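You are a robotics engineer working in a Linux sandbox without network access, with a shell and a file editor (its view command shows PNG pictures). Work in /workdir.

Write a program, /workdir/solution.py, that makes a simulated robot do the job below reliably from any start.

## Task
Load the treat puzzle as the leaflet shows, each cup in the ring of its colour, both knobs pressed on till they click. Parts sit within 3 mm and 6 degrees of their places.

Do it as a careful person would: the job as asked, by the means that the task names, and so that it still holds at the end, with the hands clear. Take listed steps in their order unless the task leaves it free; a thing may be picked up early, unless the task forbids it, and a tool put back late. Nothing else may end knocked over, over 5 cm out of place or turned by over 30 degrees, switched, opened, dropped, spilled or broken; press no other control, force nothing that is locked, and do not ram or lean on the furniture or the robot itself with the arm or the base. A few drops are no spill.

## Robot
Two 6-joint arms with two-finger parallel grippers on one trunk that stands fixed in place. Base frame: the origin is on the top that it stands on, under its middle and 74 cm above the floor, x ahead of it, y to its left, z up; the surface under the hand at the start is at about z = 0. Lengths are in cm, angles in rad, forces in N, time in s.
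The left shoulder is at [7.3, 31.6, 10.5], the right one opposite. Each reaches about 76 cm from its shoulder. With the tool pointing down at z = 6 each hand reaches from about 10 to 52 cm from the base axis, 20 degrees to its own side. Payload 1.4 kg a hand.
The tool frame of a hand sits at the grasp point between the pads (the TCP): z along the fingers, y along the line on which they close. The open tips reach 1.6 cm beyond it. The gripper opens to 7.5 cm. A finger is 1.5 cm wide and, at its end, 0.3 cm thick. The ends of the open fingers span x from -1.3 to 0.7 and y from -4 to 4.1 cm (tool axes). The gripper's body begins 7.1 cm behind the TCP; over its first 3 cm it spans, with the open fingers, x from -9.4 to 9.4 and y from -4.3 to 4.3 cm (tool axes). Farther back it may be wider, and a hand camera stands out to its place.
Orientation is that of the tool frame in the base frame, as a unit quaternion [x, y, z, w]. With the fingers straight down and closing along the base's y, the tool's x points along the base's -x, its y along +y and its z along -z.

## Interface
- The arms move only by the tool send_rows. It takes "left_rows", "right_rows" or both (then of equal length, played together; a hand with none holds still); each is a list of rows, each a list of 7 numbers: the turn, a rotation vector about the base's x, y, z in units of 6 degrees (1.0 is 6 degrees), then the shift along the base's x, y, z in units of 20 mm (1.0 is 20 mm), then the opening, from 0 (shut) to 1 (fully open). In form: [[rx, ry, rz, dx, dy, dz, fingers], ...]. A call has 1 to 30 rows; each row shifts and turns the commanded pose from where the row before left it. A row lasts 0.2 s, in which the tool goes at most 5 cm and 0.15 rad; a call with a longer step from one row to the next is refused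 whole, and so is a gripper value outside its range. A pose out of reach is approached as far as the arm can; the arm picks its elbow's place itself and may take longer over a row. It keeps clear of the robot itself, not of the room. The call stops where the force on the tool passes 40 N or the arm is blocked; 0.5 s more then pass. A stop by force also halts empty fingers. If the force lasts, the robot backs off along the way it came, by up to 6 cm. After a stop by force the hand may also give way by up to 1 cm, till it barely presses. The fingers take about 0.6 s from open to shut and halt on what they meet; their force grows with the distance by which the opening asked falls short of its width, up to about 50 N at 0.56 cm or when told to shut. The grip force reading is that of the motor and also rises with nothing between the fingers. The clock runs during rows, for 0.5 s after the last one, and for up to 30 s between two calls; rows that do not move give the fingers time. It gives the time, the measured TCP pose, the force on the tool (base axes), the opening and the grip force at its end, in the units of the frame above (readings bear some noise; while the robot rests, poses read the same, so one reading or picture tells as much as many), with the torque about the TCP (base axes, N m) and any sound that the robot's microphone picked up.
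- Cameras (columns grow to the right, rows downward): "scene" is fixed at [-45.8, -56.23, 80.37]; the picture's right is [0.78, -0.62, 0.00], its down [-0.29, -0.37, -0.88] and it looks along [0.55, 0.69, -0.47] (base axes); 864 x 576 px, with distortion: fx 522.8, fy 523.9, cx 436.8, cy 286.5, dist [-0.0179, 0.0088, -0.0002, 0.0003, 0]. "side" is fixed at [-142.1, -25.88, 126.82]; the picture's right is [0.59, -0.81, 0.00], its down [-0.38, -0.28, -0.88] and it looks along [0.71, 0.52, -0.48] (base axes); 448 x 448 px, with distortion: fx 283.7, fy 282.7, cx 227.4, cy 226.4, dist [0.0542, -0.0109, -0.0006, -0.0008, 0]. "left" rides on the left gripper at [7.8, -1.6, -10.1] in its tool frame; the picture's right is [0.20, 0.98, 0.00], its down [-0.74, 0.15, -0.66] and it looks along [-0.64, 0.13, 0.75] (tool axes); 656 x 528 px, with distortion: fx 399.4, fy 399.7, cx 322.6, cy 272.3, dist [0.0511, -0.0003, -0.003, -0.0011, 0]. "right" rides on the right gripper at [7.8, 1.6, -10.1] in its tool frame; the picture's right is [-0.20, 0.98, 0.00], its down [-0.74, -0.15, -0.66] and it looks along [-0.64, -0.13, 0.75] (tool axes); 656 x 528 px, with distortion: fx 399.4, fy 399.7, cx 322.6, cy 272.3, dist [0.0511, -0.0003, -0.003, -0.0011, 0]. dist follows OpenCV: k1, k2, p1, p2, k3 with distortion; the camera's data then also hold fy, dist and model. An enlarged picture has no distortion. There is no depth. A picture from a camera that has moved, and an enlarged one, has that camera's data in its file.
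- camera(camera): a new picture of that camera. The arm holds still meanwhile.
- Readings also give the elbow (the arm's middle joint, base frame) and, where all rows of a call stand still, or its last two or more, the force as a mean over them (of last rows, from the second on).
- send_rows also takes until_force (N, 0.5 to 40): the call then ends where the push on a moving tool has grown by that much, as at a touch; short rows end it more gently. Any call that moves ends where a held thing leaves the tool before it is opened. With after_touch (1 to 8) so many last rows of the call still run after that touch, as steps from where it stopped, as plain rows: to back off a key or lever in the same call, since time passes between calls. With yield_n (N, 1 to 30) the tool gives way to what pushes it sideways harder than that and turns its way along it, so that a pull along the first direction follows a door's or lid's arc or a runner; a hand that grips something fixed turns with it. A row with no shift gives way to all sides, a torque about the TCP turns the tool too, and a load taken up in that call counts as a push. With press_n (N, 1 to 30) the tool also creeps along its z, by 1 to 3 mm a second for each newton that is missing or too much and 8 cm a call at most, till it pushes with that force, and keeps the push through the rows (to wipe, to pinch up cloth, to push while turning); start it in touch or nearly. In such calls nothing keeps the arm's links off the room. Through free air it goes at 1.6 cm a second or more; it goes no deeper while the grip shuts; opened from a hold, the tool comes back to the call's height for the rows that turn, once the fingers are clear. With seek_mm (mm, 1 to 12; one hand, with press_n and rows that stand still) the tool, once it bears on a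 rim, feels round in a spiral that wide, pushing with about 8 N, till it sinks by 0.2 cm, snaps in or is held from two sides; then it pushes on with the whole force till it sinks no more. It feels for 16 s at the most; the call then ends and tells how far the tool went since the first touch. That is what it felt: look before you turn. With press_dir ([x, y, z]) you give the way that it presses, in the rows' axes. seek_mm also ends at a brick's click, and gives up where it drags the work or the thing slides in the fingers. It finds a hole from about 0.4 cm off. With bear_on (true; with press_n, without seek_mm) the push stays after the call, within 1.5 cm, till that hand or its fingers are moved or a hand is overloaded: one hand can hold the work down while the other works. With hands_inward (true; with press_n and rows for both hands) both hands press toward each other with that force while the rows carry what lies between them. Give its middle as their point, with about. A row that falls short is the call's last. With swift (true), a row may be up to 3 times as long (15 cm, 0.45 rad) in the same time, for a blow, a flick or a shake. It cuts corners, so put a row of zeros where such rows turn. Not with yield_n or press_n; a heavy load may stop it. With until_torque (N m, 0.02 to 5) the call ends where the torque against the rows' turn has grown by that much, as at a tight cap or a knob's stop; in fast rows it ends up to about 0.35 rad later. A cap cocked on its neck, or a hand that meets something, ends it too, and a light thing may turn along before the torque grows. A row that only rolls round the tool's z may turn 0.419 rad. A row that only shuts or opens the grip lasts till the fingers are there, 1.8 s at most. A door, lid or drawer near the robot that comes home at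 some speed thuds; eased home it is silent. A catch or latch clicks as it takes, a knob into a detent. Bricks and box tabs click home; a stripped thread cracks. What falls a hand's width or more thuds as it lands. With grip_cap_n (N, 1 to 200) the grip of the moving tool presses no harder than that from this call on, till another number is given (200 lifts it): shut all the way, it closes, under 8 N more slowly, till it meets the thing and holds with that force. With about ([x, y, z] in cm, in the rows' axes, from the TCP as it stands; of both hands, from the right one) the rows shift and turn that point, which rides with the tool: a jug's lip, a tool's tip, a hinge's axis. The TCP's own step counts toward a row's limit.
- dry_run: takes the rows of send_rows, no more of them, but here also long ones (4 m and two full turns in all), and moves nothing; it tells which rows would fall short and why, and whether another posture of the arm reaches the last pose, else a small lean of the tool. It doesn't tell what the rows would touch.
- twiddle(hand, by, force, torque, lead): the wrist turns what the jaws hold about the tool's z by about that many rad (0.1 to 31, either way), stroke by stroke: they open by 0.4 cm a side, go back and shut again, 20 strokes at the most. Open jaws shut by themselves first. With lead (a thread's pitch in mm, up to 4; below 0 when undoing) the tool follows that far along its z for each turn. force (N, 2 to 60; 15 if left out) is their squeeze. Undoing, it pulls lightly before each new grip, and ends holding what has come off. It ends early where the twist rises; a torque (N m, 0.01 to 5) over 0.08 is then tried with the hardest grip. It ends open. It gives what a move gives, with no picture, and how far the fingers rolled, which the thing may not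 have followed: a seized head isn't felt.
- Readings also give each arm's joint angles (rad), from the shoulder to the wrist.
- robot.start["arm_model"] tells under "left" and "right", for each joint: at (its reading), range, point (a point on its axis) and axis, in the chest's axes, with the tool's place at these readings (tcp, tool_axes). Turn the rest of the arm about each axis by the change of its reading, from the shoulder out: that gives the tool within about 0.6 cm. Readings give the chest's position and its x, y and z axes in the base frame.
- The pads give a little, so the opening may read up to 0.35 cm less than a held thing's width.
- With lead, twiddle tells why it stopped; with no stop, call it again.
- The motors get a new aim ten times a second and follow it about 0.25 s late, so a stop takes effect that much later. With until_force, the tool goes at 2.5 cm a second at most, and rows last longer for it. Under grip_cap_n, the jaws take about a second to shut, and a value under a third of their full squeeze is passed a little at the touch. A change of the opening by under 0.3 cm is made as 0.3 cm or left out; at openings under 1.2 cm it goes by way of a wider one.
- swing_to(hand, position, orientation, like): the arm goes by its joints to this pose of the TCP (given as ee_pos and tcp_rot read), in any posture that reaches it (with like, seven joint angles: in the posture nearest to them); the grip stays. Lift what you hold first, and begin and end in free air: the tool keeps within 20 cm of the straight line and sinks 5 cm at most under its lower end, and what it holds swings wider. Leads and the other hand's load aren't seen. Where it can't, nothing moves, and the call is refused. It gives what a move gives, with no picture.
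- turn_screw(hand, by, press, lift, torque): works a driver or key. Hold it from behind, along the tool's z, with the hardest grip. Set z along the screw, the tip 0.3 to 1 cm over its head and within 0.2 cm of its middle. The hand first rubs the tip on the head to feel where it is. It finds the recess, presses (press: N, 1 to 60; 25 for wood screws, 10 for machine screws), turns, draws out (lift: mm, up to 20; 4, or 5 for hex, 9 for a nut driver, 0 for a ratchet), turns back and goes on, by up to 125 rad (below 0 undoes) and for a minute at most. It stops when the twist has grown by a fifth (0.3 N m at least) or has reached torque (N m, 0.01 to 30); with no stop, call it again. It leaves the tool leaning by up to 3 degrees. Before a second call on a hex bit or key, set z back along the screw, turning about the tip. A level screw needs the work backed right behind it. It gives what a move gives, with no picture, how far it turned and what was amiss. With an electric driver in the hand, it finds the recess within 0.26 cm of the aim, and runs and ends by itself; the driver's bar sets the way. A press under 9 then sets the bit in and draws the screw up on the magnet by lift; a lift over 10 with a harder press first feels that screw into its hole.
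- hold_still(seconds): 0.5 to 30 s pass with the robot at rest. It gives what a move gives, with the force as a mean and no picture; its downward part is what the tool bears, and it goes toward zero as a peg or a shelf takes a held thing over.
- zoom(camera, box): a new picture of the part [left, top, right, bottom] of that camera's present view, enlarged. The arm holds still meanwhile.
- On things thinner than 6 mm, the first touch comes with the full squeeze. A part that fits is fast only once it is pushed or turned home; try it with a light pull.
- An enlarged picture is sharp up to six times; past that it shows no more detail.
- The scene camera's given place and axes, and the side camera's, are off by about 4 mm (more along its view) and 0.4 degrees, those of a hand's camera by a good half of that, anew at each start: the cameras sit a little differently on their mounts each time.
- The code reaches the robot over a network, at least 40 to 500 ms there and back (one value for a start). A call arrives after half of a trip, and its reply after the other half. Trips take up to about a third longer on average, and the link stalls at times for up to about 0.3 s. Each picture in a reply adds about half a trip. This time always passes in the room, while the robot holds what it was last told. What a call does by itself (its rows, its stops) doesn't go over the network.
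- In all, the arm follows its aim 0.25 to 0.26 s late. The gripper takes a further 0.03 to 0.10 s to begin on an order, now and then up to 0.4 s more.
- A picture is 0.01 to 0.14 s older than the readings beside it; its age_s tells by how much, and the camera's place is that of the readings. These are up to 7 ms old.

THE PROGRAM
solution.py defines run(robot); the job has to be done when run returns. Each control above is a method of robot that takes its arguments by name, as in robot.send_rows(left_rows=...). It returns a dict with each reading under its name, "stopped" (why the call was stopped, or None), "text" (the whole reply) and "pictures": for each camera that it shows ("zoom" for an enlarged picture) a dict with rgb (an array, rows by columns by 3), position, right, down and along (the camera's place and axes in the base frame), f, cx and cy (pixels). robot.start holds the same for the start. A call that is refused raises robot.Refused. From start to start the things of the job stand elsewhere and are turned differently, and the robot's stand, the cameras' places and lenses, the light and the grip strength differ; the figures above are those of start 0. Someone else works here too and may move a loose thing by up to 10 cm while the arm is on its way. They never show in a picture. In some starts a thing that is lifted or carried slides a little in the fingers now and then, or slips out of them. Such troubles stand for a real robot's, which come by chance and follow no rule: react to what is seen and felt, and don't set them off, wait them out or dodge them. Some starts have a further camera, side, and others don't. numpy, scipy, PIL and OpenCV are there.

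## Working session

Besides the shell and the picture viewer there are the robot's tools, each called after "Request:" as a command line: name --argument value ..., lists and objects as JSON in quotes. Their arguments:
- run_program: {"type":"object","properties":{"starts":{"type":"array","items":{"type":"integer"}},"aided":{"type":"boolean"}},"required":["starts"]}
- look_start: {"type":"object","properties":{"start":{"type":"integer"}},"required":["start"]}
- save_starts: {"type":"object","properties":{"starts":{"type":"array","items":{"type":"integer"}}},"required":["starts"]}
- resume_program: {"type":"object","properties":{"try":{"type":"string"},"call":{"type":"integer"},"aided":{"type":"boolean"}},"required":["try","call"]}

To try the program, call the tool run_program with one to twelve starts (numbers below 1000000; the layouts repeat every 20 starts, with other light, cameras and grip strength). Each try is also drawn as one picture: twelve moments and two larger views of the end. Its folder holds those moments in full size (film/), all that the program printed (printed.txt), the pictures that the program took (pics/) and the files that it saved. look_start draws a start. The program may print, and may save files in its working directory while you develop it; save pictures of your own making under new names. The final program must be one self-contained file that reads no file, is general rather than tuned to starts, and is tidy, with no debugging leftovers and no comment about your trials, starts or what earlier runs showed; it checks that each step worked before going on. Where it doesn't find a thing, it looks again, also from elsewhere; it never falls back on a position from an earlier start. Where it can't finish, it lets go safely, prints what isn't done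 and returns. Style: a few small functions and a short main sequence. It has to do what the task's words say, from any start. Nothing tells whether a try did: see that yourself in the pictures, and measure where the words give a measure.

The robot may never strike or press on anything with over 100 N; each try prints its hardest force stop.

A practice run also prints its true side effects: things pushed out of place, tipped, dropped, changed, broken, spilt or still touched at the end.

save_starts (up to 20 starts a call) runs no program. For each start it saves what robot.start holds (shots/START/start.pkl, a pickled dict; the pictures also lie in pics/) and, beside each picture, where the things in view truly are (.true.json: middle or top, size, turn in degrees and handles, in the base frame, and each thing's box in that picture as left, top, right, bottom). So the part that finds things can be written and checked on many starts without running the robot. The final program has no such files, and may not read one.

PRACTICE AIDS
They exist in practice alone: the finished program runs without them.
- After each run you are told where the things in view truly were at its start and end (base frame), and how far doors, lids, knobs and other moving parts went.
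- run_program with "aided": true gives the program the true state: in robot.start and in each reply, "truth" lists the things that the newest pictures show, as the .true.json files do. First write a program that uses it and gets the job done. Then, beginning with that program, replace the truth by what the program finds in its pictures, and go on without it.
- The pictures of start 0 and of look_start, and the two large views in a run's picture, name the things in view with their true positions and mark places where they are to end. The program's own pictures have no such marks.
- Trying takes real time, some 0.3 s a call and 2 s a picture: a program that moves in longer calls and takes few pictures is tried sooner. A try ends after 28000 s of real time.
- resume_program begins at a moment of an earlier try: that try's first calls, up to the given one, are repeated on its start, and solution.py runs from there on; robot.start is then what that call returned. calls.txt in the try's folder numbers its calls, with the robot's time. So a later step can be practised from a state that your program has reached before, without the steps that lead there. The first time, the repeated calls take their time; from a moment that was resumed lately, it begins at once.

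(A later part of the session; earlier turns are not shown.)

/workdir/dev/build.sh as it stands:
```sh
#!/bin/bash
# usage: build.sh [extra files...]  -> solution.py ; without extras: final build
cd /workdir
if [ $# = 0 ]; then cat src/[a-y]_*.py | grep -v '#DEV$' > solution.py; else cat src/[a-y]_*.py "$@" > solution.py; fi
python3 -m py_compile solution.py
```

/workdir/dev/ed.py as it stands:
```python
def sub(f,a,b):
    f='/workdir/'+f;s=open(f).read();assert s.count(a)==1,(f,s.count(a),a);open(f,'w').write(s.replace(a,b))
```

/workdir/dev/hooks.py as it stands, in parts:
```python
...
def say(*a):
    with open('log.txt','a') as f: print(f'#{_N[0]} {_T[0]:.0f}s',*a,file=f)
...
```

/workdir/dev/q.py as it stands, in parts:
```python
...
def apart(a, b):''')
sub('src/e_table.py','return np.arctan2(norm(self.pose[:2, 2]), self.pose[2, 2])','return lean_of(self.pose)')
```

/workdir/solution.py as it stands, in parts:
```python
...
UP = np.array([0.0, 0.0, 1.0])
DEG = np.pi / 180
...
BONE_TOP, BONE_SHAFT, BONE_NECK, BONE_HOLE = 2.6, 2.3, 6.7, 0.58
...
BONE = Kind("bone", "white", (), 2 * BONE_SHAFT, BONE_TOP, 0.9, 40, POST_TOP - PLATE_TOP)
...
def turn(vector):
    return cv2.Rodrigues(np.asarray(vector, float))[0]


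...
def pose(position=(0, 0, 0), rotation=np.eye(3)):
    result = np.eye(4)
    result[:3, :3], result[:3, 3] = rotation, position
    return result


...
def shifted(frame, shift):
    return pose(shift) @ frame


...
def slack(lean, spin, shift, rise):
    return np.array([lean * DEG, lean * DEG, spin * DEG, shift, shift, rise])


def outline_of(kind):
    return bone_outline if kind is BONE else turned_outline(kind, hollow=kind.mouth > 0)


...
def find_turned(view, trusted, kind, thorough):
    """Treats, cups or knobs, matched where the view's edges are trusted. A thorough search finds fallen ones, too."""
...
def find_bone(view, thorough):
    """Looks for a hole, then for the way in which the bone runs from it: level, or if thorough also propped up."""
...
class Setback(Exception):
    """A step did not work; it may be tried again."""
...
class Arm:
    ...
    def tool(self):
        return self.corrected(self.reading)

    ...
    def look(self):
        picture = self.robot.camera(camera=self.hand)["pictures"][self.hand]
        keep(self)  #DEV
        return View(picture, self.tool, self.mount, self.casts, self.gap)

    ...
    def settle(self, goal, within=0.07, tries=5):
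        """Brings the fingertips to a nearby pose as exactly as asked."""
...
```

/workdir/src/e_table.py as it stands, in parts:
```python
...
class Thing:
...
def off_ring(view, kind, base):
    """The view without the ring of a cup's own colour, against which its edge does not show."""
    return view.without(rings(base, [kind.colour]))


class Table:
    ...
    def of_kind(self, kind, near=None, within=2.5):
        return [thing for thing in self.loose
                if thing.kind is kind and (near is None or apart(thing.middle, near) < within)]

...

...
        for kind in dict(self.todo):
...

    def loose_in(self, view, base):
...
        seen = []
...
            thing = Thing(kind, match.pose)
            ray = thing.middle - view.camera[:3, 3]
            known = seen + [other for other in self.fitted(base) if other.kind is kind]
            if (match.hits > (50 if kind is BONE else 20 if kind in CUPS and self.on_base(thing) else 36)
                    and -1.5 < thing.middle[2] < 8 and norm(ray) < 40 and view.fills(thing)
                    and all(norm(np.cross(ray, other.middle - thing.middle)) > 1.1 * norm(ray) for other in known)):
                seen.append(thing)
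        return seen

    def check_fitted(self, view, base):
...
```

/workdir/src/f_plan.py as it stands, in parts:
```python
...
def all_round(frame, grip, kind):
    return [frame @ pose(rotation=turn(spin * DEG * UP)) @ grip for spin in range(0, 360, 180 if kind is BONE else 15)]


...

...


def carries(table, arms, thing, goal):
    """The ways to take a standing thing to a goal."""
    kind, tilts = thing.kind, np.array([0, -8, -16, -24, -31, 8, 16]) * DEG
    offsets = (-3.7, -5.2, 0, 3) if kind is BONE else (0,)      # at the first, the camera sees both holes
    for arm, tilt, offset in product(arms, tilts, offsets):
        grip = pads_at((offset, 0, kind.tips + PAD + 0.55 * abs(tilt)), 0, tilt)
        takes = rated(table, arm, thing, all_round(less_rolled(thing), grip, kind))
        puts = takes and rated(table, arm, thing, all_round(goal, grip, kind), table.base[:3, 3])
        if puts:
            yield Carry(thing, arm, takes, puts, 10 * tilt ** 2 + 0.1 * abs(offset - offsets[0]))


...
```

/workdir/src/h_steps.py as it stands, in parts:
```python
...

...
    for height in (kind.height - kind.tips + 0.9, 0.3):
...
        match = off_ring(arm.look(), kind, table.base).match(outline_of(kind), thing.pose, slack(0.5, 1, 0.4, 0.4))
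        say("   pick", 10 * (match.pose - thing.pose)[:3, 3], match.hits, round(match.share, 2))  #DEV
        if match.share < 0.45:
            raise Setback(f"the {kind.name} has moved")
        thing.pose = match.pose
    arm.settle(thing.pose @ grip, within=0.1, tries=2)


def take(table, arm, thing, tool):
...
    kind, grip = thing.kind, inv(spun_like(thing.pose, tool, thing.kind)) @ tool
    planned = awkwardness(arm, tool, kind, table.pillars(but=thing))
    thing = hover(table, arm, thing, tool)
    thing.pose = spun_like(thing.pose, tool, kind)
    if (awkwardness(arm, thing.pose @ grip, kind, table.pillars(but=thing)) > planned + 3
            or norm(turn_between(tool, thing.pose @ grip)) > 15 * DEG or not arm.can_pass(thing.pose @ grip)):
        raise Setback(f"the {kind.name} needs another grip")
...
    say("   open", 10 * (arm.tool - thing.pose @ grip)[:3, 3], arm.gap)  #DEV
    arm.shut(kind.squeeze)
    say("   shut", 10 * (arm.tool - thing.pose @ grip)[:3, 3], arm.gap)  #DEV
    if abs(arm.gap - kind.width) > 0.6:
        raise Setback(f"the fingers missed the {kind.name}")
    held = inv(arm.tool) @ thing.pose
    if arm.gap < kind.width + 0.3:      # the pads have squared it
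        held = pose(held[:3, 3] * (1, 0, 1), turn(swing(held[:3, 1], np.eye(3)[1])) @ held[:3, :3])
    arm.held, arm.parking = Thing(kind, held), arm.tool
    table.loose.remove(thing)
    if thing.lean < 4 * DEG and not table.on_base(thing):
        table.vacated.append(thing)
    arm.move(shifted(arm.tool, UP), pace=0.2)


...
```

```bash
cd /workdir/dev && python3 - <<'E'
from ed import *
sub('src/e_table.py','''    def loose_in(self, view, base):
        """The parts in a picture that are not fitted yet; one may have dropped into the next seat."""
        expected = [Thing(kind, base @ pose(seat)) for kind, seat in self.todo[:1]] + self.of_kind(BONE)
        matches = [(off_ring(view, thing.kind, base).match(outline_of(thing.kind), thing.pose, slack(3, 3, 1, 1), 32),
                    thing.kind) for thing in expected]
        matches = [(match, kind) for match, kind in matches if match.share > 0.55]
        for kind in dict(self.todo):
            needed = kind is self.todo[0][0]
            found = find_bone(view, needed) if kind is BONE else find_turned(view, off_ring(view, kind, base), kind, needed)
            matches += [(match, kind) for match in found]
        seen = []
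        for match, kind in sorted(matches, key=lambda pair: -pair[0].share):
''','''    def candidates(self, view, base):
        """What looks like a part still to fit, as (match, kind); one may have dropped into the next seat."""
        for thing in [Thing(kind, base @ pose(seat)) for kind, seat in self.todo[:1]] + self.of_kind(BONE):
            match = off_ring(view, thing.kind, base).match(outline_of(thing.kind), thing.pose, slack(3, 3, 1, 1), 32)
            if match.share > 0.55:
                yield match, thing.kind
        for kind in dict(self.todo):
            needed, trusted = kind is self.todo[0][0], off_ring(view, kind, base)
            for match in find_bone(view, needed) if kind is BONE else find_turned(view, trusted, kind, needed):
                yield match, kind

    def loose_in(self, view, base):
        """The parts in a picture that are not fitted yet."""
        seen = []
        for match, kind in sorted(self.candidates(view, base), key=lambda pair: -pair[0].share):
''')
sub('src/f_plan.py','''    stand = thing.pose
    if kind is BONE and abs(stand[2, 1]) > 0.4:     # it leans on its edge: the fingers square it as they shut
        stand = pose(thing.middle, stand[:3, :3] @ turn((-0.42 * np.sign(stand[2, 1]), 0, 0))) @ pose(-BONE_TOP / 2 * UP)
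''','')
sub('src/f_plan.py','all_round(stand, grip, kind)','all_round(less_rolled(thing), grip, kind)')
sub('src/f_plan.py','''def carries(table, arms, thing, goal):''','''def less_rolled(thing):
    """The pose to plan a grip by: the wrist follows a bone that leans on its edge only part of the way."""
    if thing.kind is not BONE or abs(thing.pose[2, 1]) < 0.4:
        return thing.pose
    roll = turn((-24 * DEG * np.sign(thing.pose[2, 1]), 0, 0))
    return pose(thing.middle, thing.pose[:3, :3] @ roll) @ pose(-BONE_TOP / 2 * UP)


def carries(table, arms, thing, goal):''')
sub('src/h_steps.py','''    along_pads = UP - tool[2, 1] * tool[:3, 1]
    for height in (kind.height - kind.tips + 0.9, 0.3):
        arm.settle(shifted(thing.pose @ grip, height * along_pads), within=0.15)
        match = off_ring(arm.look(), kind, table.base).match(outline_of(kind), thing.pose, slack(0.5, 1, 0.4, 0.4))
        say("   pick", 10 * (match.pose - thing.pose)[:3, 3], match.hits, round(match.share, 2))  #DEV
        if match.share < 0.45:
            raise Setback(f"the {kind.name} has moved")
        thing.pose = match.pose
    arm.settle(thing.pose @ grip, within=0.1, tries=2)
    say("   open",''','''    close_in(table, arm, thing, grip)
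    say("   open",''')
sub('src/h_steps.py','''def take(table, arm, thing, tool):
''','''def close_in(table, arm, thing, grip):
    """Brings the open fingers down round a thing, measuring it again on the way."""
    kind, closing = thing.kind, (thing.pose @ grip)[:3, 1]
    for height in (kind.height - kind.tips + 0.9, 0.3):
        arm.settle(shifted(thing.pose @ grip, height * (UP - closing[2] * closing)), within=0.15)
        match = off_ring(arm.look(), kind, table.base).match(outline_of(kind), thing.pose, slack(0.5, 1, 0.4, 0.4))
        say("   pick", 10 * (match.pose - thing.pose)[:3, 3], match.hits, round(match.share, 2))  #DEV
        if match.share < 0.45:
            raise Setback(f"the {kind.name} has moved")
        thing.pose = match.pose
    arm.settle(thing.pose @ grip, within=0.1, tries=2)


def take(table, arm, thing, tool):
    """Grips a thing as planned, and lifts it a little."""
''')
E
./build.sh; awk 'length>120{print FNR": "length": "$0}' ../solution.py; ./build.sh dev/hooks.py; (time python3 mock.py 5 9) 2>&1 | tail -12 | cut -c1-250
```

```text
The puzzle is loaded.
5 missing [] calls 596 pics 115 bumps [('seek', 536, np.float64(0.39)), ('seek', 573, np.float64(0.37))] 34s
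Trying again: out of reach
The puzzle is loaded.
9 missing [] calls 1107 pics 130 bumps [('reach', 389, array([ 9., -4., 11.])), ('reach', 391, array([ 9., -4., 11.])), ('seek', 1043, np.float64(0.41)), ('seek', 1080, np.float64(0.34))] 57s

real	1m31.597s
user	1m30.955s
sys	0m1.825s
```

Request:
run_program --starts '[300,301,302,304,306,308,310,311,312,315,317,319]'

```text
start 300: the program ran to its end; ended at 941 s after 659 calls; force stops 0; side effects: none; picture: runs/033_start300/film.png
truly, at the start (base frame, cm): puzzle base middle [31.4, 13.5, 2.9], turned -168.0 degrees; mint treat middle [36.6, 50.8, 1.6], turned 28.0 degrees; liver treat middle [23.8, 51.2, 1.6], turned 75.0 degrees; mint treat middle [20.4, 42.2, 1.6], turned -16.0 degrees; liver treat middle [27.1, 35.2, 1.6], turned 59.0 degrees; mint treat middle [30.6, 52.5, 1.6], turned -38.0 degrees; liver treat middle [37.0, 34.3, 1.6], turned -103.0 degrees; mint treat middle [25.6, 43.2, 1.6], turned -128.0 degrees; hiding cup middle [30.1, -12.0, 2.7], turned -90.0 degrees; hiding cup middle [29.3, -18.4, 2.7], turned -13.0 degrees; hiding cup middle [8.9, -7.2, 1.9], turned 41.0 degrees; hiding cup middle [13.3, -20.2, 1.9], turned 121.0 degrees; bone cover middle [38.4, -17.1, 2.1], turned -90.0 degrees; lock knob middle [41.8, 48.9, 2.1], turned 153.0 degrees; lock knob middle [21.5, 35.3, 2.1], turned 82.0 degrees; treat parts board middle [30.7, 43.3, 0.6], turned -95.0 degrees
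truly, at the end (base frame, cm): puzzle base middle [31.4, 13.5, 2.9], turned -168.0 degrees; hiding cup middle [37.3, 7.9, 3.7], turned -50.0 degrees; hiding cup middle [34.5, 20.9, 3.7], turned -31.0 degrees; hiding cup middle [25.5, 19.1, 3.7], turned 82.0 degrees; hiding cup middle [28.3, 6.1, 3.7], turned 59.0 degrees; bone cover middle [31.4, 13.5, 3.1], turned -168.0 degrees; lock knob middle [22.8, 11.7, 5.7], turned 44.0 degrees; lock knob middle [40.0, 15.4, 5.7], turned -70.0 degrees; treat parts board middle [30.7, 43.3, 0.6], turned -95.0 degrees; cup parts board middle [30.6, -17.0, 0.6], turned -90.0 degrees
Trying again: the red cup needs another grip
Trying again: the red cup needs another grip
Trying again: the red cup needs another grip
The puzzle is loaded.

start 301: the program ran to its end; ended at 1027 s after 673 calls; force stops 0; side effects: none; picture: runs/033_start301/film.png
truly, at the start (base frame, cm): puzzle base middle [23.8, 13.2, 2.9], turned 178.0 degrees; mint treat middle [39.1, 49.0, 1.6], turned 89.0 degrees; liver treat middle [30.0, 50.3, 1.6], turned 73.0 degrees; mint treat middle [35.3, 42.3, 1.6], turned -37.0 degrees; liver treat middle [43.5, 27.4, 0.8], turned 127.0 degrees; mint treat middle [28.0, 44.8, 1.6], turned -10.0 degrees; liver treat middle [29.4, 35.5, 1.6], turned -11.0 degrees; mint treat middle [23.3, 43.0, 1.6], turned -90.0 degrees; hiding cup middle [30.0, -9.0, 2.7], turned -90.0 degrees; hiding cup middle [30.2, -19.0, 2.7], turned -90.0 degrees; hiding cup middle [20.9, -13.1, 2.7], turned -25.0 degrees; hiding cup middle [10.3, -13.8, 1.9], turned 26.0 degrees; bone cover middle [38.3, -14.0, 2.1], turned -90.0 degrees; lock knob middle [20.6, 48.1, 2.1], turned 21.0 degrees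; lock knob middle [21.1, 33.7, 2.1], turned -2.0 degrees; treat parts board middle [30.5, 43.0, 0.6], turned -90.0 degrees
truly, at the end (base frame, cm): puzzle base middle [23.8, 13.2, 2.9], turned 178.0 degrees; hiding cup middle [28.2, 6.3, 3.7], turned -27.0 degrees; hiding cup middle [28.6, 19.7, 3.7], turned -59.0 degrees; hiding cup middle [19.4, 20.0, 3.7], turned 93.0 degrees; hiding cup middle [19.0, 6.6, 3.7], turned 58.0 degrees; bone cover middle [23.8, 13.2, 3.1], turned -1.0 degrees; lock knob middle [32.6, 12.9, 5.7], turned -175.0 degrees; lock knob middle [15.0, 13.4, 5.7], turned -79.0 degrees; treat parts board middle [30.5, 43.0, 0.6], turned -90.0 degrees; cup parts board middle [30.5, -14.0, 0.6], turned -90.0 degrees
Trying again: the mint treat has moved
Trying again: the bone is not where it was seen
Trying again: the base is not where it was seen
Trying again: the blue cup is not where it was seen
Trying again: the purple cup is not where it was seen
The puzzle is loaded.

start 302: the program ran to its end; ended at 797 s after 539 calls; force stops 0; side effects: none; picture: runs/033_start302/film.png
truly, at the start (base frame, cm): puzzle base middle [20.9, 9.2, 2.9], turned -100.0 degrees; mint treat middle [38.3, 39.0, 1.6], turned -134.0 degrees; liver treat middle [36.2, 32.5, 1.6], turned 96.0 degrees; mint treat middle [23.9, 27.4, 1.6], turned 129.0 degrees; liver treat middle [26.6, 32.7, 1.6], turned 12.0 degrees; mint treat middle [42.8, 21.3, 0.8], turned -65.0 degrees; liver treat middle [30.7, 30.2, 1.6], turned -90.0 degrees; hiding cup middle [30.6, -12.6, 2.7], turned 143.0 degrees; hiding cup middle [28.6, -25.4, 2.7], turned 73.0 degrees; hiding cup middle [13.9, -11.7, 1.9], turned -118.0 degrees; hiding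 cup middle [20.8, -24.5, 2.7], turned 29.0 degrees; bone cover middle [37.3, -23.1, 2.1], turned -98.0 degrees; lock knob middle [19.8, 43.8, 2.1], turned -25.0 degrees; cup parts board middle [29.6, -21.9, 0.6], turned -98.0 degrees; treat parts board middle [30.5, 38.0, 0.6], turned -90.0 degrees; puzzle leaflet middle [59.8, 10.6, 13.3], turned -92.0 degrees
truly, at the end (base frame, cm): puzzle base middle [20.9, 9.2, 2.9], turned -100.0 degrees; hiding cup middle [28.2, 12.6, 3.7], turned 85.0 degrees; hiding cup middle [15.1, 14.9, 3.7], turned -16.0 degrees; hiding cup middle [13.5, 5.9, 3.7], turned -177.0 degrees; hiding cup middle [26.7, 3.4, 3.7], turned -160.0 degrees; bone cover middle [20.9, 9.2, 3.1], turned -100.0 degrees; lock knob middle [19.3, 0.5, 5.7], turned -31.0 degrees; lock knob middle [22.5, 17.9, 5.7], turned 122.0 degrees; treat parts board middle [30.5, 38.0, 0.6], turned -90.0 degrees; cup parts board middle [29.6, -21.9, 0.6], turned -98.0 degrees; mane ring middle [21.3, -45.7, -18.6], turned -90.0 degrees; poodle neck middle [33.0, -46.3, -17.6], turned -90.0 degrees; head parts board middle [30.5, -37.5, -19.6], turned -90.0 degrees; leg parts board middle [30.5, 55.5, -19.6], turned -90.0 degrees; pink gift box front wall middle [22.2, 17.5, -20.3], turned to 0.0 degrees (shut 90.0, open 0.0); teething toy middle [20.8, -16.2, -18.8], turned -85.0 degrees
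truly, parts that move: pink gift box right front ear turns from 90 (shut) to 0 (open) degrees: -0 at the start, -0 to -0 on the way, -0 at the end; pink gift box front wall turns from 90 (shut) to 0 (open) degrees: 0 at the start, 0 to 0 on the way, 0 at the end
The puzzle is loaded.

start 304: the program ran to its end; ended at 901 s after 598 calls; force stops 0; side effects: none; picture: runs/033_start304/film.png
truly, at the start (base frame, cm): puzzle base middle [34.3, 14.3, 2.9], turned 84.0 degrees; mint treat middle [38.9, 50.8, 1.6], turned 50.0 degrees; liver treat middle [40.0, 44.6, 1.6], turned 42.0 degrees; mint treat middle [32.9, 42.7, 1.6], turned -112.0 degrees; liver treat middle [27.9, 48.9, 1.6], turned -63.0 degrees; mint treat middle [27.9, 40.7, 1.6], turned 61.0 degrees; liver treat middle [35.7, 34.9, 1.6], turned -46.0 degrees; mint treat middle [23.4, 43.0, 1.6], turned -86.0 degrees; hiding cup middle [29.5, -6.4, 2.7], turned 160.0 degrees; hiding cup middle [32.8, -23.8, 2.7], turned -73.0 degrees; hiding cup middle [10.1, -12.6, 1.9], turned -60.0 degrees; hiding cup middle [23.8, -14.9, 2.7], turned -71.0 degrees; bone cover middle [39.6, -15.2, 2.1], turned -85.0 degrees; lock knob middle [21.3, 52.0, 2.1], turned -13.0 degrees; lock knob middle [21.7, 38.3, 2.1], turned -30.0 degrees; treat parts board middle [30.6, 43.5, 0.6], turned -86.0 degrees
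truly, at the end (base frame, cm): puzzle base middle [34.3, 14.3, 2.9], turned 84.0 degrees; hiding cup middle [27.2, 10.3, 3.7], turned -130.0 degrees; hiding cup middle [40.3, 9.0, 3.7], turned -66.0 degrees; hiding cup middle [41.3, 18.3, 3.7], turned -7.0 degrees; hiding cup middle [28.2, 19.6, 3.7], turned -29.0 degrees; bone cover middle [34.3, 14.3, 3.1], turned -96.0 degrees; lock knob middle [33.4, 5.5, 5.7], turned -19.0 degrees; lock knob middle [35.2, 23.1, 5.7], turned -155.0 degrees; treat parts board middle [30.6, 43.5, 0.6], turned -86.0 degrees; cup parts board middle [31.8, -15.8, 0.6], turned -85.0 degrees; head parts board middle [30.5, -32.5, -19.6], turned -90.0 degrees; puzzle leaflet middle [59.7, 18.5, 13.3], turned -88.0 degrees
Trying again: the mint treat has slipped
Trying again: the bone is not where it was seen
Trying again: the yellow cup is not where it was seen
The puzzle is loaded.

start 306: the program ran to its end; ended at 855 s after 611 calls; force stops 0; side effects: none; picture: runs/033_start306/film.png
truly, at the start (base frame, cm): puzzle base middle [34.4, 26.2, 2.9], turned -91.0 degrees; mint treat middle [35.1, 44.2, 1.6], turned -110.0 degrees; liver treat middle [23.2, 44.3, 1.6], turned 142.0 degrees; mint treat middle [33.4, 50.1, 1.6], turned 80.0 degrees; liver treat middle [28.2, 43.5, 1.6], turned 36.0 degrees; mint treat middle [27.8, 50.6, 1.6], turned 23.0 degrees; liver treat middle [41.2, 47.6, 1.6], turned -135.0 degrees; mint treat middle [20.0, 54.8, 1.6], turned 36.0 degrees; hiding cup middle [26.8, 5.3, 2.7], turned -5.0 degrees; hiding cup middle [30.2, -9.0, 2.7], turned -90.0 degrees; hiding cup middle [10.0, 0.4, 1.9], turned 156.0 degrees; hiding cup middle [7.7, -8.9, 1.9], turned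 -135.0 degrees; bone cover middle [38.3, -4.0, 2.1], turned -90.0 degrees; lock knob middle [20.1, 60.1, 2.1], turned -114.0 degrees; lock knob middle [21.9, 49.0, 2.1], turned -171.0 degrees; treat parts board middle [30.5, 53.0, 0.6], turned -90.0 degrees
truly, at the end (base frame, cm): puzzle base middle [34.4, 26.2, 2.9], turned -91.0 degrees; hiding cup middle [41.1, 30.7, 3.7], turned 14.0 degrees; hiding cup middle [27.8, 31.0, 3.7], turned -55.0 degrees; hiding cup middle [27.7, 21.7, 3.7], turned -110.0 degrees; hiding cup middle [40.9, 21.5, 3.7], turned -56.0 degrees; bone cover middle [34.3, 26.2, 3.1], turned -91.0 degrees; lock knob middle [34.6, 35.0, 5.7], turned 162.0 degrees; lock knob middle [34.2, 17.4, 5.7], turned -152.0 degrees; treat parts board middle [30.5, 53.0, 0.6], turned -90.0 degrees; head parts board middle [30.5, -22.5, -19.6], turned -90.0 degrees; cup parts board middle [30.5, -4.0, 0.6], turned -90.0 degrees
Trying again: the liver treat is not where it was seen
Trying again: the bone is not where it was seen
The puzzle is loaded.

start 308: the program ran to its end; ended at 798 s after 582 calls; force stops 0; side effects: none; picture: runs/033_start308/film.png
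truly, at the start (base frame, cm): puzzle base middle [30.0, 6.8, 2.9], turned 1.0 degrees; mint treat middle [38.8, 40.6, 1.6], turned 0.0 degrees; liver treat middle [39.5, 28.9, 1.6], turned 37.0 degrees; mint treat middle [34.1, 25.0, 1.6], turned 175.0 degrees; liver treat middle [20.2, 36.1, 1.6], turned 15.0 degrees; mint treat middle [28.1, 36.5, 1.6], turned 92.0 degrees; liver treat middle [34.6, 33.4, 1.6], turned -50.0 degrees; mint treat middle [20.2, 31.1, 1.6], turned 1.0 degrees; hiding cup middle [29.5, -18.3, 2.7], turned -82.0 degrees; hiding cup middle [31.1, -28.2, 2.7], turned -82.0 degrees; hiding cup middle [20.7, -15.9, 2.7], turned -128.0 degrees; hiding cup middle [22.6, -31.9, 2.7], turned 51.0 degrees; bone cover middle [38.4, -22.1, 2.1], turned -82.0 degrees; lock knob middle [22.1, 40.9, 2.1], turned -90.0 degrees; lock knob middle [29.4, 25.6, 2.1], turned -65.0 degrees; treat parts board middle [29.4, 33.4, 0.6], turned -90.0 degrees
truly, at the end (base frame, cm): puzzle base middle [30.0, 6.8, 2.9], turned 1.0 degrees; hiding cup middle [25.3, 13.2, 3.7], turned -54.0 degrees; hiding cup middle [25.5, 0.0, 3.7], turned -23.0 degrees; hiding cup middle [34.7, 0.2, 3.7], turned -83.0 degrees; hiding cup middle [34.4, 13.4, 3.7], turned 157.0 degrees; bone cover middle [30.0, 6.7, 3.1], turned 1.0 degrees; lock knob middle [38.8, 7.0, 5.7], turned 155.0 degrees; lock knob middle [21.2, 6.6, 5.7], turned -94.0 degrees; treat parts board middle [29.4, 33.4, 0.6], turned -90.0 degrees; cup parts board middle [30.7, -23.2, 0.6], turned -82.0 degrees; mane ring middle [21.3, -50.7, -18.6], turned -90.0 degrees; poodle neck middle [33.0, -51.3, -17.6], turned -90.0 degrees; head parts board middle [30.5, -42.5, -19.6], turned -90.0 degrees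; poodle tail middle [40.5, -51.3, -17.4], turned -90.0 degrees
The puzzle is loaded.

start 310: the program ran to its end; ended at 1185 s after 667 calls; force stops 0; side effects: none; picture: runs/033_start310/film.png
truly, at the start (base frame, cm): puzzle base middle [29.5, 9.6, 2.9], turned 18.0 degrees; mint treat middle [40.0, 47.8, 1.6], turned -147.0 degrees; liver treat middle [35.2, 44.8, 1.6], turned -7.0 degrees; mint treat middle [20.8, 35.6, 1.6], turned 55.0 degrees; liver treat middle [27.7, 30.1, 1.6], turned -104.0 degrees; mint treat middle [32.4, 39.4, 1.6], turned -145.0 degrees; liver treat middle [32.3, 33.2, 1.6], turned 10.0 degrees; mint treat middle [37.4, 36.5, 1.6], turned 9.0 degrees; hiding cup middle [26.4, -13.8, 2.7], turned 148.0 degrees; hiding cup middle [30.7, -26.6, 2.7], turned -91.0 degrees; hiding cup middle [12.4, -16.5, 1.9], turned -105.0 degrees; hiding cup middle [23.0, -23.5, 2.7], turned -1.0 degrees; bone cover middle [38.9, -21.8, 2.1], turned -91.0 degrees; lock knob middle [25.6, 44.3, 2.1], turned -70.0 degrees; lock knob middle [27.3, 35.3, 2.1], turned 124.0 degrees; cup parts board middle [31.1, -21.6, 0.6], turned -91.0 degrees
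truly, at the end (base frame, cm): puzzle base middle [29.5, 9.6, 2.9], turned 18.0 degrees; liver treat middle [25.2, 8.2, 2.6], turned -115.0 degrees; hiding cup middle [23.0, 14.5, 3.7], turned 167.0 degrees; hiding cup middle [27.1, 1.9, 3.7], turned -27.0 degrees; hiding cup middle [35.8, 4.6, 3.7], turned -39.0 degrees; hiding cup middle [31.7, 17.3, 3.7], turned 46.0 degrees; bone cover middle [29.4, 9.5, 3.1], turned -162.0 degrees; lock knob middle [37.8, 12.2, 5.7], turned -142.0 degrees; lock knob middle [21.1, 6.9, 5.7], turned 95.0 degrees; treat parts board middle [30.2, 37.7, 0.6], turned -88.0 degrees; cup parts board middle [31.1, -21.6, 0.6], turned -91.0 degrees; poodle head middle [31.0, -35.1, -17.1], turned -90.0 degrees; model collar middle [21.0, -38.0, -19.1], turned -90.0 degrees; head parts board middle [30.5, -37.5, -19.6], turned -90.0 degrees; poodle tail middle [40.5, -46.3, -17.4], turned -90.0 degrees; tail pompon middle [40.5, -40.5, -18.4], turned -90.0 degrees
The puzzle is loaded.

start 311: the program ran to its end; ended at 876 s after 548 calls; force stops 0; side effects: none; picture: runs/033_start311/film.png
truly, at the start (base frame, cm): puzzle base middle [21.5, 13.8, 2.9], turned 89.0 degrees; mint treat middle [41.1, 43.8, 1.6], turned -139.0 degrees; liver treat middle [45.6, 20.3, 0.8], turned 132.0 degrees; mint treat middle [40.3, 35.7, 1.6], turned -3.0 degrees; liver treat middle [22.5, 36.1, 1.6], turned -146.0 degrees; mint treat middle [33.6, 42.4, 1.6], turned 8.0 degrees; liver treat middle [27.4, 34.5, 1.6], turned -9.0 degrees; mint treat middle [23.3, 43.0, 1.6], turned -90.0 degrees; hiding cup middle [26.7, -14.1, 2.7], turned 89.0 degrees; hiding cup middle [32.0, -21.2, 2.7], turned -83.0 degrees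; hiding cup middle [11.3, -14.7, 1.9], turned -30.0 degrees; hiding cup middle [24.3, -22.2, 2.7], turned -83.0 degrees; bone cover middle [39.4, -15.3, 2.1], turned -83.0 degrees; lock knob middle [25.9, 48.2, 2.1], turned 74.0 degrees; lock knob middle [37.1, 50.7, 2.1], turned 134.0 degrees; treat parts board middle [30.5, 43.0, 0.6], turned -90.0 degrees
truly, at the end (base frame, cm): puzzle base middle [21.5, 13.8, 2.9], turned 89.0 degrees; mint treat middle [14.8, 18.4, 2.6], turned 130.0 degrees; liver treat middle [21.6, 18.2, 2.6], turned 130.0 degrees; mint treat middle [14.8, 9.2, 2.6], turned -65.0 degrees; liver treat middle [21.4, 13.7, 2.6], turned 107.0 degrees; mint treat middle [28.1, 9.1, 2.6], turned 169.0 degrees; liver treat middle [21.5, 9.3, 2.6], turned 4.0 degrees; mint treat middle [28.1, 18.4, 2.6], turned 118.0 degrees; hiding cup middle [14.8, 9.1, 3.7], turned 88.0 degrees; hiding cup middle [28.0, 9.1, 3.7], turned -70.0 degrees; hiding cup middle [28.1, 18.2, 3.7], turned -91.0 degrees; hiding cup middle [15.0, 18.4, 3.7], turned -25.0 degrees; bone cover middle [21.5, 13.7, 3.1], turned -90.0 degrees; lock knob middle [21.4, 5.0, 5.7], turned 73.0 degrees; lock knob middle [21.6, 22.6, 5.7], turned 13.0 degrees; treat parts board middle [30.5, 43.0, 0.6], turned -90.0 degrees
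Trying again: the mint treat has moved
The puzzle is loaded.

start 312: the program ran to its end; ended at 872 s after 662 calls; force stops 0; side effects: none; picture: runs/033_start312/film.png
truly, at the start (base frame, cm): puzzle base middle [31.3, 3.9, 2.9], turned -94.0 degrees; mint treat middle [38.7, 42.3, 1.6], turned -121.0 degrees; liver treat middle [30.9, 25.5, 1.6], turned -177.0 degrees; mint treat middle [25.8, 22.8, 1.6], turned -115.0 degrees; liver treat middle [41.2, 33.3, 1.6], turned 113.0 degrees; mint treat middle [26.0, 42.6, 1.6], turned -169.0 degrees; liver treat middle [17.2, 18.7, 0.8], turned -91.0 degrees; mint treat middle [36.7, 25.6, 1.6], turned 72.0 degrees; hiding cup middle [31.2, -19.0, 2.7], turned -90.0 degrees; hiding cup middle [31.0, -26.4, 2.7], turned 53.0 degrees; hiding cup middle [12.7, -16.9, 1.9], turned 175.0 degrees; hiding cup middle [23.3, -14.9, 2.7], turned 136.0 degrees; bone cover middle [39.5, -24.0, 2.1], turned -90.0 degrees; lock knob middle [23.8, 38.1, 2.1], turned 83.0 degrees; lock knob middle [25.6, 29.0, 2.1], turned 175.0 degrees; cup parts board middle [31.7, -24.0, 0.6], turned -90.0 degrees
truly, at the end (base frame, cm): puzzle base middle [31.3, 3.9, 2.9], turned -94.0 degrees; mint treat middle [37.6, -1.1, 2.6], turned -23.0 degrees; liver treat middle [31.6, 8.3, 2.6], turned 99.0 degrees; mint treat middle [38.2, 8.1, 2.6], turned 133.0 degrees; liver treat middle [31.4, 3.8, 2.6], turned 46.0 degrees; mint treat middle [25.0, 8.9, 2.6], turned 112.0 degrees; liver treat middle [31.0, -0.6, 2.6], turned -158.0 degrees; mint treat middle [24.4, -0.1, 2.6], turned 107.0 degrees; hiding cup middle [38.1, 8.1, 3.7], turned 99.0 degrees; hiding cup middle [24.9, 8.9, 3.7], turned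 64.0 degrees; hiding cup middle [24.3, -0.2, 3.7], turned 156.0 degrees; hiding cup middle [37.5, -1.2, 3.7], turned 129.0 degrees; bone cover middle [31.3, 3.9, 3.1], turned -94.0 degrees; lock knob middle [30.7, -4.9, 5.7], turned 76.0 degrees; lock knob middle [31.9, 12.7, 5.7], turned 112.0 degrees; treat parts board middle [30.4, 32.8, 0.6], turned -89.0 degrees
Trying again: the liver treat has moved
Trying again: the liver treat has slipped
Trying again: the blue cup has not stayed in its seat
Trying again: the knob has slipped
The puzzle is loaded.

start 315: the program ran to its end; ended at 1055 s after 640 calls; force stops 0; side effects: none; picture: runs/033_start315/film.png
truly, at the start (base frame, cm): puzzle base middle [20.1, 9.6, 2.9], turned 11.0 degrees; mint treat middle [35.6, 47.8, 1.6], turned -33.0 degrees; liver treat middle [32.3, 36.5, 1.6], turned -2.0 degrees; mint treat middle [32.9, 29.6, 1.6], turned 44.0 degrees; mint treat middle [23.9, 45.3, 1.6], turned -113.0 degrees; liver treat middle [38.8, 23.9, 0.8], turned -23.0 degrees; hiding cup middle [24.3, -9.5, 2.7], turned -21.0 degrees; hiding cup middle [23.7, -27.5, 2.7], turned -95.0 degrees; hiding cup middle [2.2, -13.7, 1.9], turned 85.0 degrees; hiding cup middle [18.3, -20.3, 2.7], turned 118.0 degrees; bone cover middle [33.3, -19.0, 2.1], turned -90.0 degrees; lock knob middle [18.3, 40.5, 2.1], turned -9.0 degrees; lock knob middle [22.2, 29.8, 2.1], turned 60.0 degrees; treat parts board middle [25.5, 38.0, 0.6], turned -90.0 degrees; cup parts board middle [25.5, -19.0, 0.6], turned -90.0 degrees; puzzle leaflet middle [50.9, -1.6, 13.3], turned -87.0 degrees
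truly, at the end (base frame, cm): puzzle base middle [20.1, 9.6, 2.9], turned 11.0 degrees; hiding cup middle [14.4, 15.2, 3.7], turned -71.0 degrees; hiding cup middle [16.9, 2.2, 3.7], turned -23.0 degrees; hiding cup middle [26.0, 3.9, 3.7], turned 128.0 degrees; hiding cup middle [23.3, 16.9, 3.7], turned -170.0 degrees; bone cover middle [20.1, 9.6, 3.1], turned -169.0 degrees; lock knob middle [11.5, 7.9, 5.7], turned -91.0 degrees; lock knob middle [28.8, 11.4, 5.7], turned -108.0 degrees; treat parts board middle [25.5, 38.0, 0.6], turned -90.0 degrees; cup parts board middle [25.5, -19.0, 0.6], turned -90.0 degrees; poodle head middle [26.0, -35.1, -17.1], turned -90.0 degrees; head parts board middle [25.5, -37.5, -19.6], turned -90.0 degrees; poodle ear middle [35.5, -34.5, -17.8], turned -90.0 degrees; topknot middle [16.3, -29.7, -18.3], turned -90.0 degrees; poodle ear middle [35.5, -28.7, -17.8], turned -90.0 degrees; carbon cartridge middle [45.9, -28.3, -18.8], turned -90.0 degrees
The puzzle is loaded.

start 317: the program ran to its end; ended at 915 s after 675 calls; force stops 0; side effects: none; picture: runs/033_start317/film.png
truly, at the start (base frame, cm): puzzle base middle [29.3, 15.7, 2.9], turned 5.0 degrees; mint treat middle [32.3, 32.0, 1.6], turned -110.0 degrees; liver treat middle [41.6, 46.2, 1.6], turned 77.0 degrees; mint treat middle [23.0, 42.2, 1.6], turned -100.0 degrees; liver treat middle [36.6, 46.7, 1.6], turned -31.0 degrees; mint treat middle [30.2, 46.3, 1.6], turned -179.0 degrees; liver treat middle [32.6, 37.4, 1.6], turned 71.0 degrees; mint treat middle [37.5, 39.6, 1.6], turned 4.0 degrees; hiding cup middle [30.0, -9.0, 2.7], turned -90.0 degrees; hiding cup middle [24.3, -23.6, 2.7], turned -89.0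 degrees; hiding cup middle [22.5, -10.9, 2.7], turned 58.0 degrees; hiding cup middle [13.7, -15.7, 1.9], turned 19.0 degrees; bone cover middle [38.3, -14.0, 2.1], turned -90.0 degrees; lock knob middle [41.5, 35.1, 2.1], turned -17.0 degrees; lock knob middle [24.2, 35.3, 2.1], turned 131.0 degrees; treat parts board middle [31.4, 42.3, 0.6], turned -84.0 degrees
truly, at the end (base frame, cm): puzzle base middle [29.4, 16.4, 2.9], turned 8.0 degrees; mint treat middle [23.9, 22.2, 2.6], turned -133.0 degrees; liver treat middle [33.7, 16.9, 2.6], turned 37.0 degrees; mint treat middle [33.0, 23.5, 2.6], turned 131.0 degrees; liver treat middle [29.4, 16.5, 2.6], turned -85.0 degrees; mint treat middle [34.8, 10.5, 2.6], turned -144.0 degrees; liver treat middle [25.1, 15.7, 2.6], turned 32.0 degrees; hiding cup middle [23.9, 22.2, 3.7], turned -131.0 degrees; hiding cup middle [25.7, 9.1, 3.7], turned -19.0 degrees; hiding cup middle [34.9, 10.5, 3.7], turned -116.0 degrees; hiding cup middle [33.1, 23.7, 3.7], turned 41.0 degrees; bone cover middle [29.4, 16.4, 3.1], turned 8.0 degrees; lock knob middle [38.1, 17.6, 5.7], turned 130.0 degrees; lock knob middle [20.7, 15.1, 5.7], turned 91.0 degrees; treat parts board middle [31.4, 42.3, 0.6], turned -84.0 degrees; cup parts board middle [30.5, -14.0, 0.6], turned -90.0 degrees
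Trying again: the bone is not where it was seen
Trying again: the bone is not where it was seen
Trying again: something is in the hand's way
The puzzle is loaded.

start 319: the program ran to its end; ended at 1170 s after 1012 calls; force stops 0; side effects: none; picture: runs/033_start319/film.png
truly, at the start (base frame, cm): puzzle base middle [32.8, 13.0, 2.9], turned -89.0 degrees; mint treat middle [36.1, 51.4, 1.6], turned -153.0 degrees; liver treat middle [40.6, 46.3, 1.6], turned -55.0 degrees; mint treat middle [35.8, 39.0, 1.6], turned -47.0 degrees; liver treat middle [30.5, 50.0, 1.6], turned -90.0 degrees; mint treat middle [27.1, 28.3, 0.8], turned -85.0 degrees; liver treat middle [28.1, 34.9, 1.6], turned -164.0 degrees; mint treat middle [23.3, 43.0, 1.6], turned -90.0 degrees; hiding cup middle [28.7, -12.1, 2.7], turned 42.0 degrees; hiding cup middle [30.3, -19.4, 2.7], turned -95.0 degrees; hiding cup middle [7.5, -14.9, 1.9], turned 113.0 degrees; hiding cup middle [22.5, -18.7, 2.7], turned -95.0 degrees; bone cover middle [38.8, -15.2, 2.1], turned -95.0 degrees; lock knob middle [21.9, 49.1, 2.1], turned -33.0 degrees; lock knob middle [20.3, 35.4, 2.1], turned 82.0 degrees; treat parts board middle [30.5, 43.0, 0.6], turned -90.0 degrees
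truly, at the end (base frame, cm): puzzle base middle [32.8, 13.0, 2.9], turned -89.0 degrees; hiding cup middle [39.3, 17.7, 3.7], turned 70.0 degrees; hiding cup middle [26.0, 17.5, 3.7], turned -5.0 degrees; hiding cup middle [26.3, 8.2, 3.7], turned 81.0 degrees; hiding cup middle [39.5, 8.5, 3.7], turned 38.0 degrees; bone cover middle [32.8, 13.0, 3.1], turned -89.0 degrees; lock knob middle [32.6, 21.8, 5.7], turned -154.0 degrees; lock knob middle [33.0, 4.2, 5.7], turned 5.0 degrees; treat parts board middle [30.5, 43.0, 0.6], turned -90.0 degrees; cup parts board middle [31.1, -14.5, 0.6], turned -95.0 degrees; poodle neck middle [33.0, -41.3, -17.6], turned -90.0 degrees; poodle head middle [31.0, -30.1, -17.1], turned -90.0 degrees; poodle tail middle [40.5, -41.3, -17.4], turned -90.0 degrees; head parts board middle [30.5, -32.5, -19.6], turned -90.0 degrees; topknot middle [21.3, -24.7, -18.3], turned -90.0 degrees; poodle ear middle [40.5, -29.5, -17.8], turned -90.0 degrees
Trying again: the liver treat has slipped
Trying again: the liver treat has slipped
Trying again: out of reach
Trying again: the liver treat is not where it was seen
Trying again: the liver treat needs another grip
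Trying again: the liver treat is not where it was seen
Trying again: the bone is not where it was seen
Trying again: the base is not where it was seen
Trying again: the yellow cup is not where it was seen
Trying again: the yellow cup is not where it was seen
The puzzle is loaded.
```

```bash
cd /workdir/dev; cat chk.py; python3 chk.py "31.4 13.5 -168 37.3 7.9 3.7 34.5 20.9 3.7 25.5 19.1 3.7 28.3 6.1 3.7 31.4 13.5 3.1 22.8 11.7 5.7 40.0 15.4 5.7" \
"23.8 13.2 178 28.2 6.3 3.7 28.6 19.7 3.7 19.4 20.0 3.7 19.0 6.6 3.7 23.8 13.2 3.1 32.6 12.9 5.7 15.0 13.4 5.7" \
"20.9 9.2 -100 28.2 12.6 3.7 15.1 14.9 3.7 13.5 5.9 3.7 26.7 3.4 3.7 20.9 9.2 3.1 19.3 0.5 5.7 22.5 17.9 5.7" \
"34.3 14.3 84 27.2 10.3 3.7 40.3 9.0 3.7 41.3 18.3 3.7 28.2 19.6 3.7 34.3 14.3 3.1 33.4 5.5 5.7 35.2 23.1 5.7" \
"34.4 26.2 -91 41.1 30.7 3.7 27.8 31.0 3.7 27.7 21.7 3.7 40.9 21.5 3.7 34.3 26.2 3.1 34.6 35.0 5.7 34.2 17.4 5.7" \
"30.0 6.8 1 25.3 13.2 3.7 25.5 0.0 3.7 34.7 0.2 3.7 34.4 13.4 3.7 30.0 6.7 3.1 38.8 7.0 5.7 21.2 6.6 5.7" \
"29.5 9.6 18 25.2 8.2 2.6 23.0 14.5 3.7 27.1 1.9 3.7 35.8 4.6 3.7 31.7 17.3 3.7 29.4 9.5 3.1 37.8 12.2 5.7 21.1 6.9 5.7" \
"21.5 13.8 89 14.8 18.4 2.6 21.6 18.2 2.6 14.8 9.2 2.6 21.4 13.7 2.6 28.1 9.1 2.6 21.5 9.3 2.6 28.1 18.4 2.6 14.8 9.1 3.7 28.0 9.1 3.7 28.1 18.2 3.7 15.0 18.4 3.7 21.5 13.7 3.1 21.4 5.0 5.7 21.6 22.6 5.7" \
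"31.3 3.9 -94 37.6 -1.1 2.6 31.6 8.3 2.6 38.2 8.1 2.6 31.4 3.8 2.6 25.0 8.9 2.6 31.0 -0.6 2.6 24.4 -0.1 2.6 38.1 8.1 3.7 24.9 8.9 3.7 24.3 -0.2 3.7 37.5 -1.2 3.7 31.3 3.9 3.1 30.7 -4.9 5.7 31.9 12.7 5.7" \
"20.1 9.6 11 14.4 15.2 3.7 16.9 2.2 3.7 26.0 3.9 3.7 23.3 16.9 3.7 20.1 9.6 3.1 11.5 7.9 5.7 28.8 11.4 5.7" \
"29.4 16.4 8 23.9 22.2 2.6 33.7 16.9 2.6 33.0 23.5 2.6 29.4 16.5 2.6 34.8 10.5 2.6 25.1 15.7 2.6 23.9 22.2 3.7 25.7 9.1 3.7 34.9 10.5 3.7 33.1 23.7 3.7 29.4 16.4 3.1 38.1 17.6 5.7 20.7 15.1 5.7" \
"32.8 13.0 -89 39.3 17.7 3.7 26.0 17.5 3.7 26.3 8.2 3.7 39.5 8.5 3.7 32.8 13.0 3.1 32.6 21.8 5.7 33.0 4.2 5.7"; for r in ../runs/033*; do echo -n "$(basename $r) snaps $(grep -c 'press.*True' $r/log.txt) pics $(ls $r/pics 2>/dev/null| wc -l); "; done
```

```text
"""chk.py 'bx by yaw  x y z  x y z ...' ... : mm from the nearest seat of that height"""
import sys,numpy as np
S={2.6:[(x,0) for x in(-4.4,0,4.4)]+[(a*4.6,b*6.6) for a in(-1,1) for b in(-1,1)],3.7:[(a*4.6,b*6.6) for a in(-1,1) for b in(-1,1)],3.1:[(0,0)],5.7:[(-8.8,0),(8.8,0)]}
for a in sys.argv[1:]:
    v=np.array(a.replace(',',' ').split(),float).reshape(-1,3);b=v[0];o=[]
    for x,y,z in v[1:]:
        p=complex(x-b[0],y-b[1])*np.exp(-1j*np.radians(b[2]));o.append(round(10*min(abs(p-complex(*s)) for s in S[z]),1))
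    print([float(x) for x in o])
[1.0, 0.3, 1.0, 0.3, 0.0, 0.3, 0.7]
[1.5, 0.7, 0.5, 1.7, 0.0, 0.1, 1.1]
[0.2, 1.0, 1.3, 1.6, 0.0, 0.8, 0.8]
[1.3, 0.9, 1.2, 0.4, 0.0, 0.5, 0.5]
[0.3, 1.2, 0.3, 0.2, 1.0, 0.5, 0.5]
[1.2, 1.2, 0.8, 1.2, 1.0, 0.5, 0.5]
[1.2, 1.0, 0.6, 1.8, 1.4, 1.4, 1.4, 0.4]
[2.1, 0.2, 1.2, 1.4, 0.8, 1.3, 1.4, 2.2, 0.2, 1.2, 1.2, 1.0, 0.5, 0.5]
[0.6, 0.1, 0.7, 1.4, 0.6, 1.1, 1.3, 1.3, 1.5, 1.0, 0.8, 0.0, 0.3, 0.3]
[0.7, 0.7, 1.6, 0.8, 0.0, 0.4, 1.4]
[1.0, 1.3, 0.8, 1.0, 0.7, 1.0, 1.0, 1.4, 0.3, 1.4, 0.0, 0.3, 0.8]
[0.2, 1.2, 0.9, 0.3, 0.0, 0.5, 0.5]
033_start300 snaps 2 pics 274; 033_start301 snaps 2 pics 298; 033_start302 snaps 2 pics 252; 033_start304 snaps 2 pics 280; 033_start306 snaps 2 pics 296; 033_start308 snaps 2 pics 268; 033_start310 snaps 2 pics 282; 033_start311 snaps 2 pics 260; 033_start312 snaps 2 pics 314; 033_start315 snaps 2 pics 306; 033_start317 snaps 2 pics 276; 033_start319 snaps 2 pics 354; 
```

```bash
cd /workdir/dev; cat > s.sh <<'E'
#!/bin/bash
# s.sh RUN pattern before : lines before each matching setback
grep -vE "  lower|  base [0-9]|truth:|DRY|  open" /workdir/runs/$1/log.txt | sed -E 's/ [0-9]+s / /; s/ +/ /g' | grep -B${3:-3} -A${4:-0} "SETBACK.*$2" | cut -c1-160
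E
chmod +x s.sh; for r in 301 304 306 317 319; do echo == $r; ./s.sh 033_start$r 'bone is not' 4 1; done; echo == 300; ./s.sh 033_start300 'another' 3 1
```

```text
== 301
#261 LOOK left [28.9 18.5] [25.4 20.3]
#262 seen left 
#264 PLAN bone True left 1.6 tilt 8 [41.7 1.3 3.2] 68 [24. 12.9 4.4] -3 tilt 8
#266 seen left 
#266 SETBACK the bone is not where it was seen
#270 seen left 
== 304
#281 LOOK left [33.7 9.1] [30.5 11.5]
#282 seen left blue[29.2 -7.5 0.7]
#286 PLAN bone True left 4.2 tilt 14 [40.7 -2. 3.6] 72 [34.1 16.8 4.4] -95 tilt 16
#288 seen left 
#288 SETBACK the bone is not where it was seen
#292 seen left 
== 306
#272 LOOK left [26.9 29.7] [23.5 27.5]
#273 seen left knob[19.9 48.6 1.1]
#275 PLAN bone True left 2.3 tilt -16 [40.1 -0.5 3.4] -84 [34.6 27.7 4.4] -86 tilt -16
#277 seen left bone[38.2 -3.1 0.7] red [30.6 -8.9 1. ]
#277 SETBACK the bone is not where it was seen
#281 seen left bone[38.3 -3. 0.7] red [30.6 -8.8 1. ]
== 317
#250 LOOK left [33.6 22.4] [29.7 23.4]
#251 seen left knob[41.8 34.7 1. ]
#253 PLAN bone True left 1.4 tilt -7 [39.7 3.1 3.8] -106 [28.9 15.8 4.4] 3 tilt -8
#255 seen left bone[ 37.7 -14.4 1.2]
#255 SETBACK the bone is not where it was seen
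#259 seen left bone[ 37.8 -14.5 1.2]
--
#297 STRAIN [ 1.5 -2.3 -17.3] [ 1. 1.4 10.5]
#302 seen right blue[30. -9.1 0.8] bone[ 37.9 -11.5 1. ]
#315 PLAN bone True left 4.1 tilt -30 [ 37.9 -10.9 3.7] -92 [29.3 15.5 4.4] 3 tilt -31
#317 seen left bone[ 35.4 -14.2 1.1] red [ 23.9 -24. 1.1] blue[30.1 -9.5 1. ]
#317 SETBACK the bone is not where it was seen
#321 seen left red [ 23.9 -24. 1.2] bone[ 35.4 -14.2 1.2] blue[30.1 -9.5 1. ]
== 319
#509 LOOK left [26.5 17.7] [23.1 19.8]
#510 seen left 
#515 PLAN bone True right 4.6 tilt -5 [39.8 -3.5 3.4] 69 [32.5 7.2 4.4] 89 tilt -8
#517 seen right 
#517 SETBACK the bone is not where it was seen
#521 seen right 
== 300
#334 RESULT bone [ 0.4 0.1 -0.2] 105 0.9
#337 PLAN red cup True left 2.4 tilt -24 [ 29. -18. 3.4] -60 [34.6 21.1 4.6] -78 tilt -24
#339 seen left blue[ 29.7 -13.9 1.8] red [ 28.7 -20.4 1.8]
#339 SETBACK the red cup needs another grip
#343 seen left blue[ 29.8 -13.9 1.8] red [ 28.8 -20.3 1.9]
#368 PLAN red cup False right 2.5 tilt -8 [ 28.7 -20.5 4.6] 60 [ 38.5 -11.3 3.3] 90 tilt -8
#370 seen right red [ 29.3 -18.6 0.5]
#370 SETBACK the red cup needs another grip
#374 seen right red [ 29.3 -18.7 0.6] blue[ 30.2 -12.2 0.5]
#377 PLAN red cup True left 2.6 tilt -24 [ 29.1 -18.3 3.4] -60 [34.2 20.8 4.6] -78 tilt -24
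#379 seen left red [ 28.6 -20.4 1.8] blue[ 37.9 -13.4 1.9]
#379 SETBACK the red cup needs another grip
#383 seen left blue[ 37.9 -13.4 1.9] red [ 28.7 -20.4 1.9]
```

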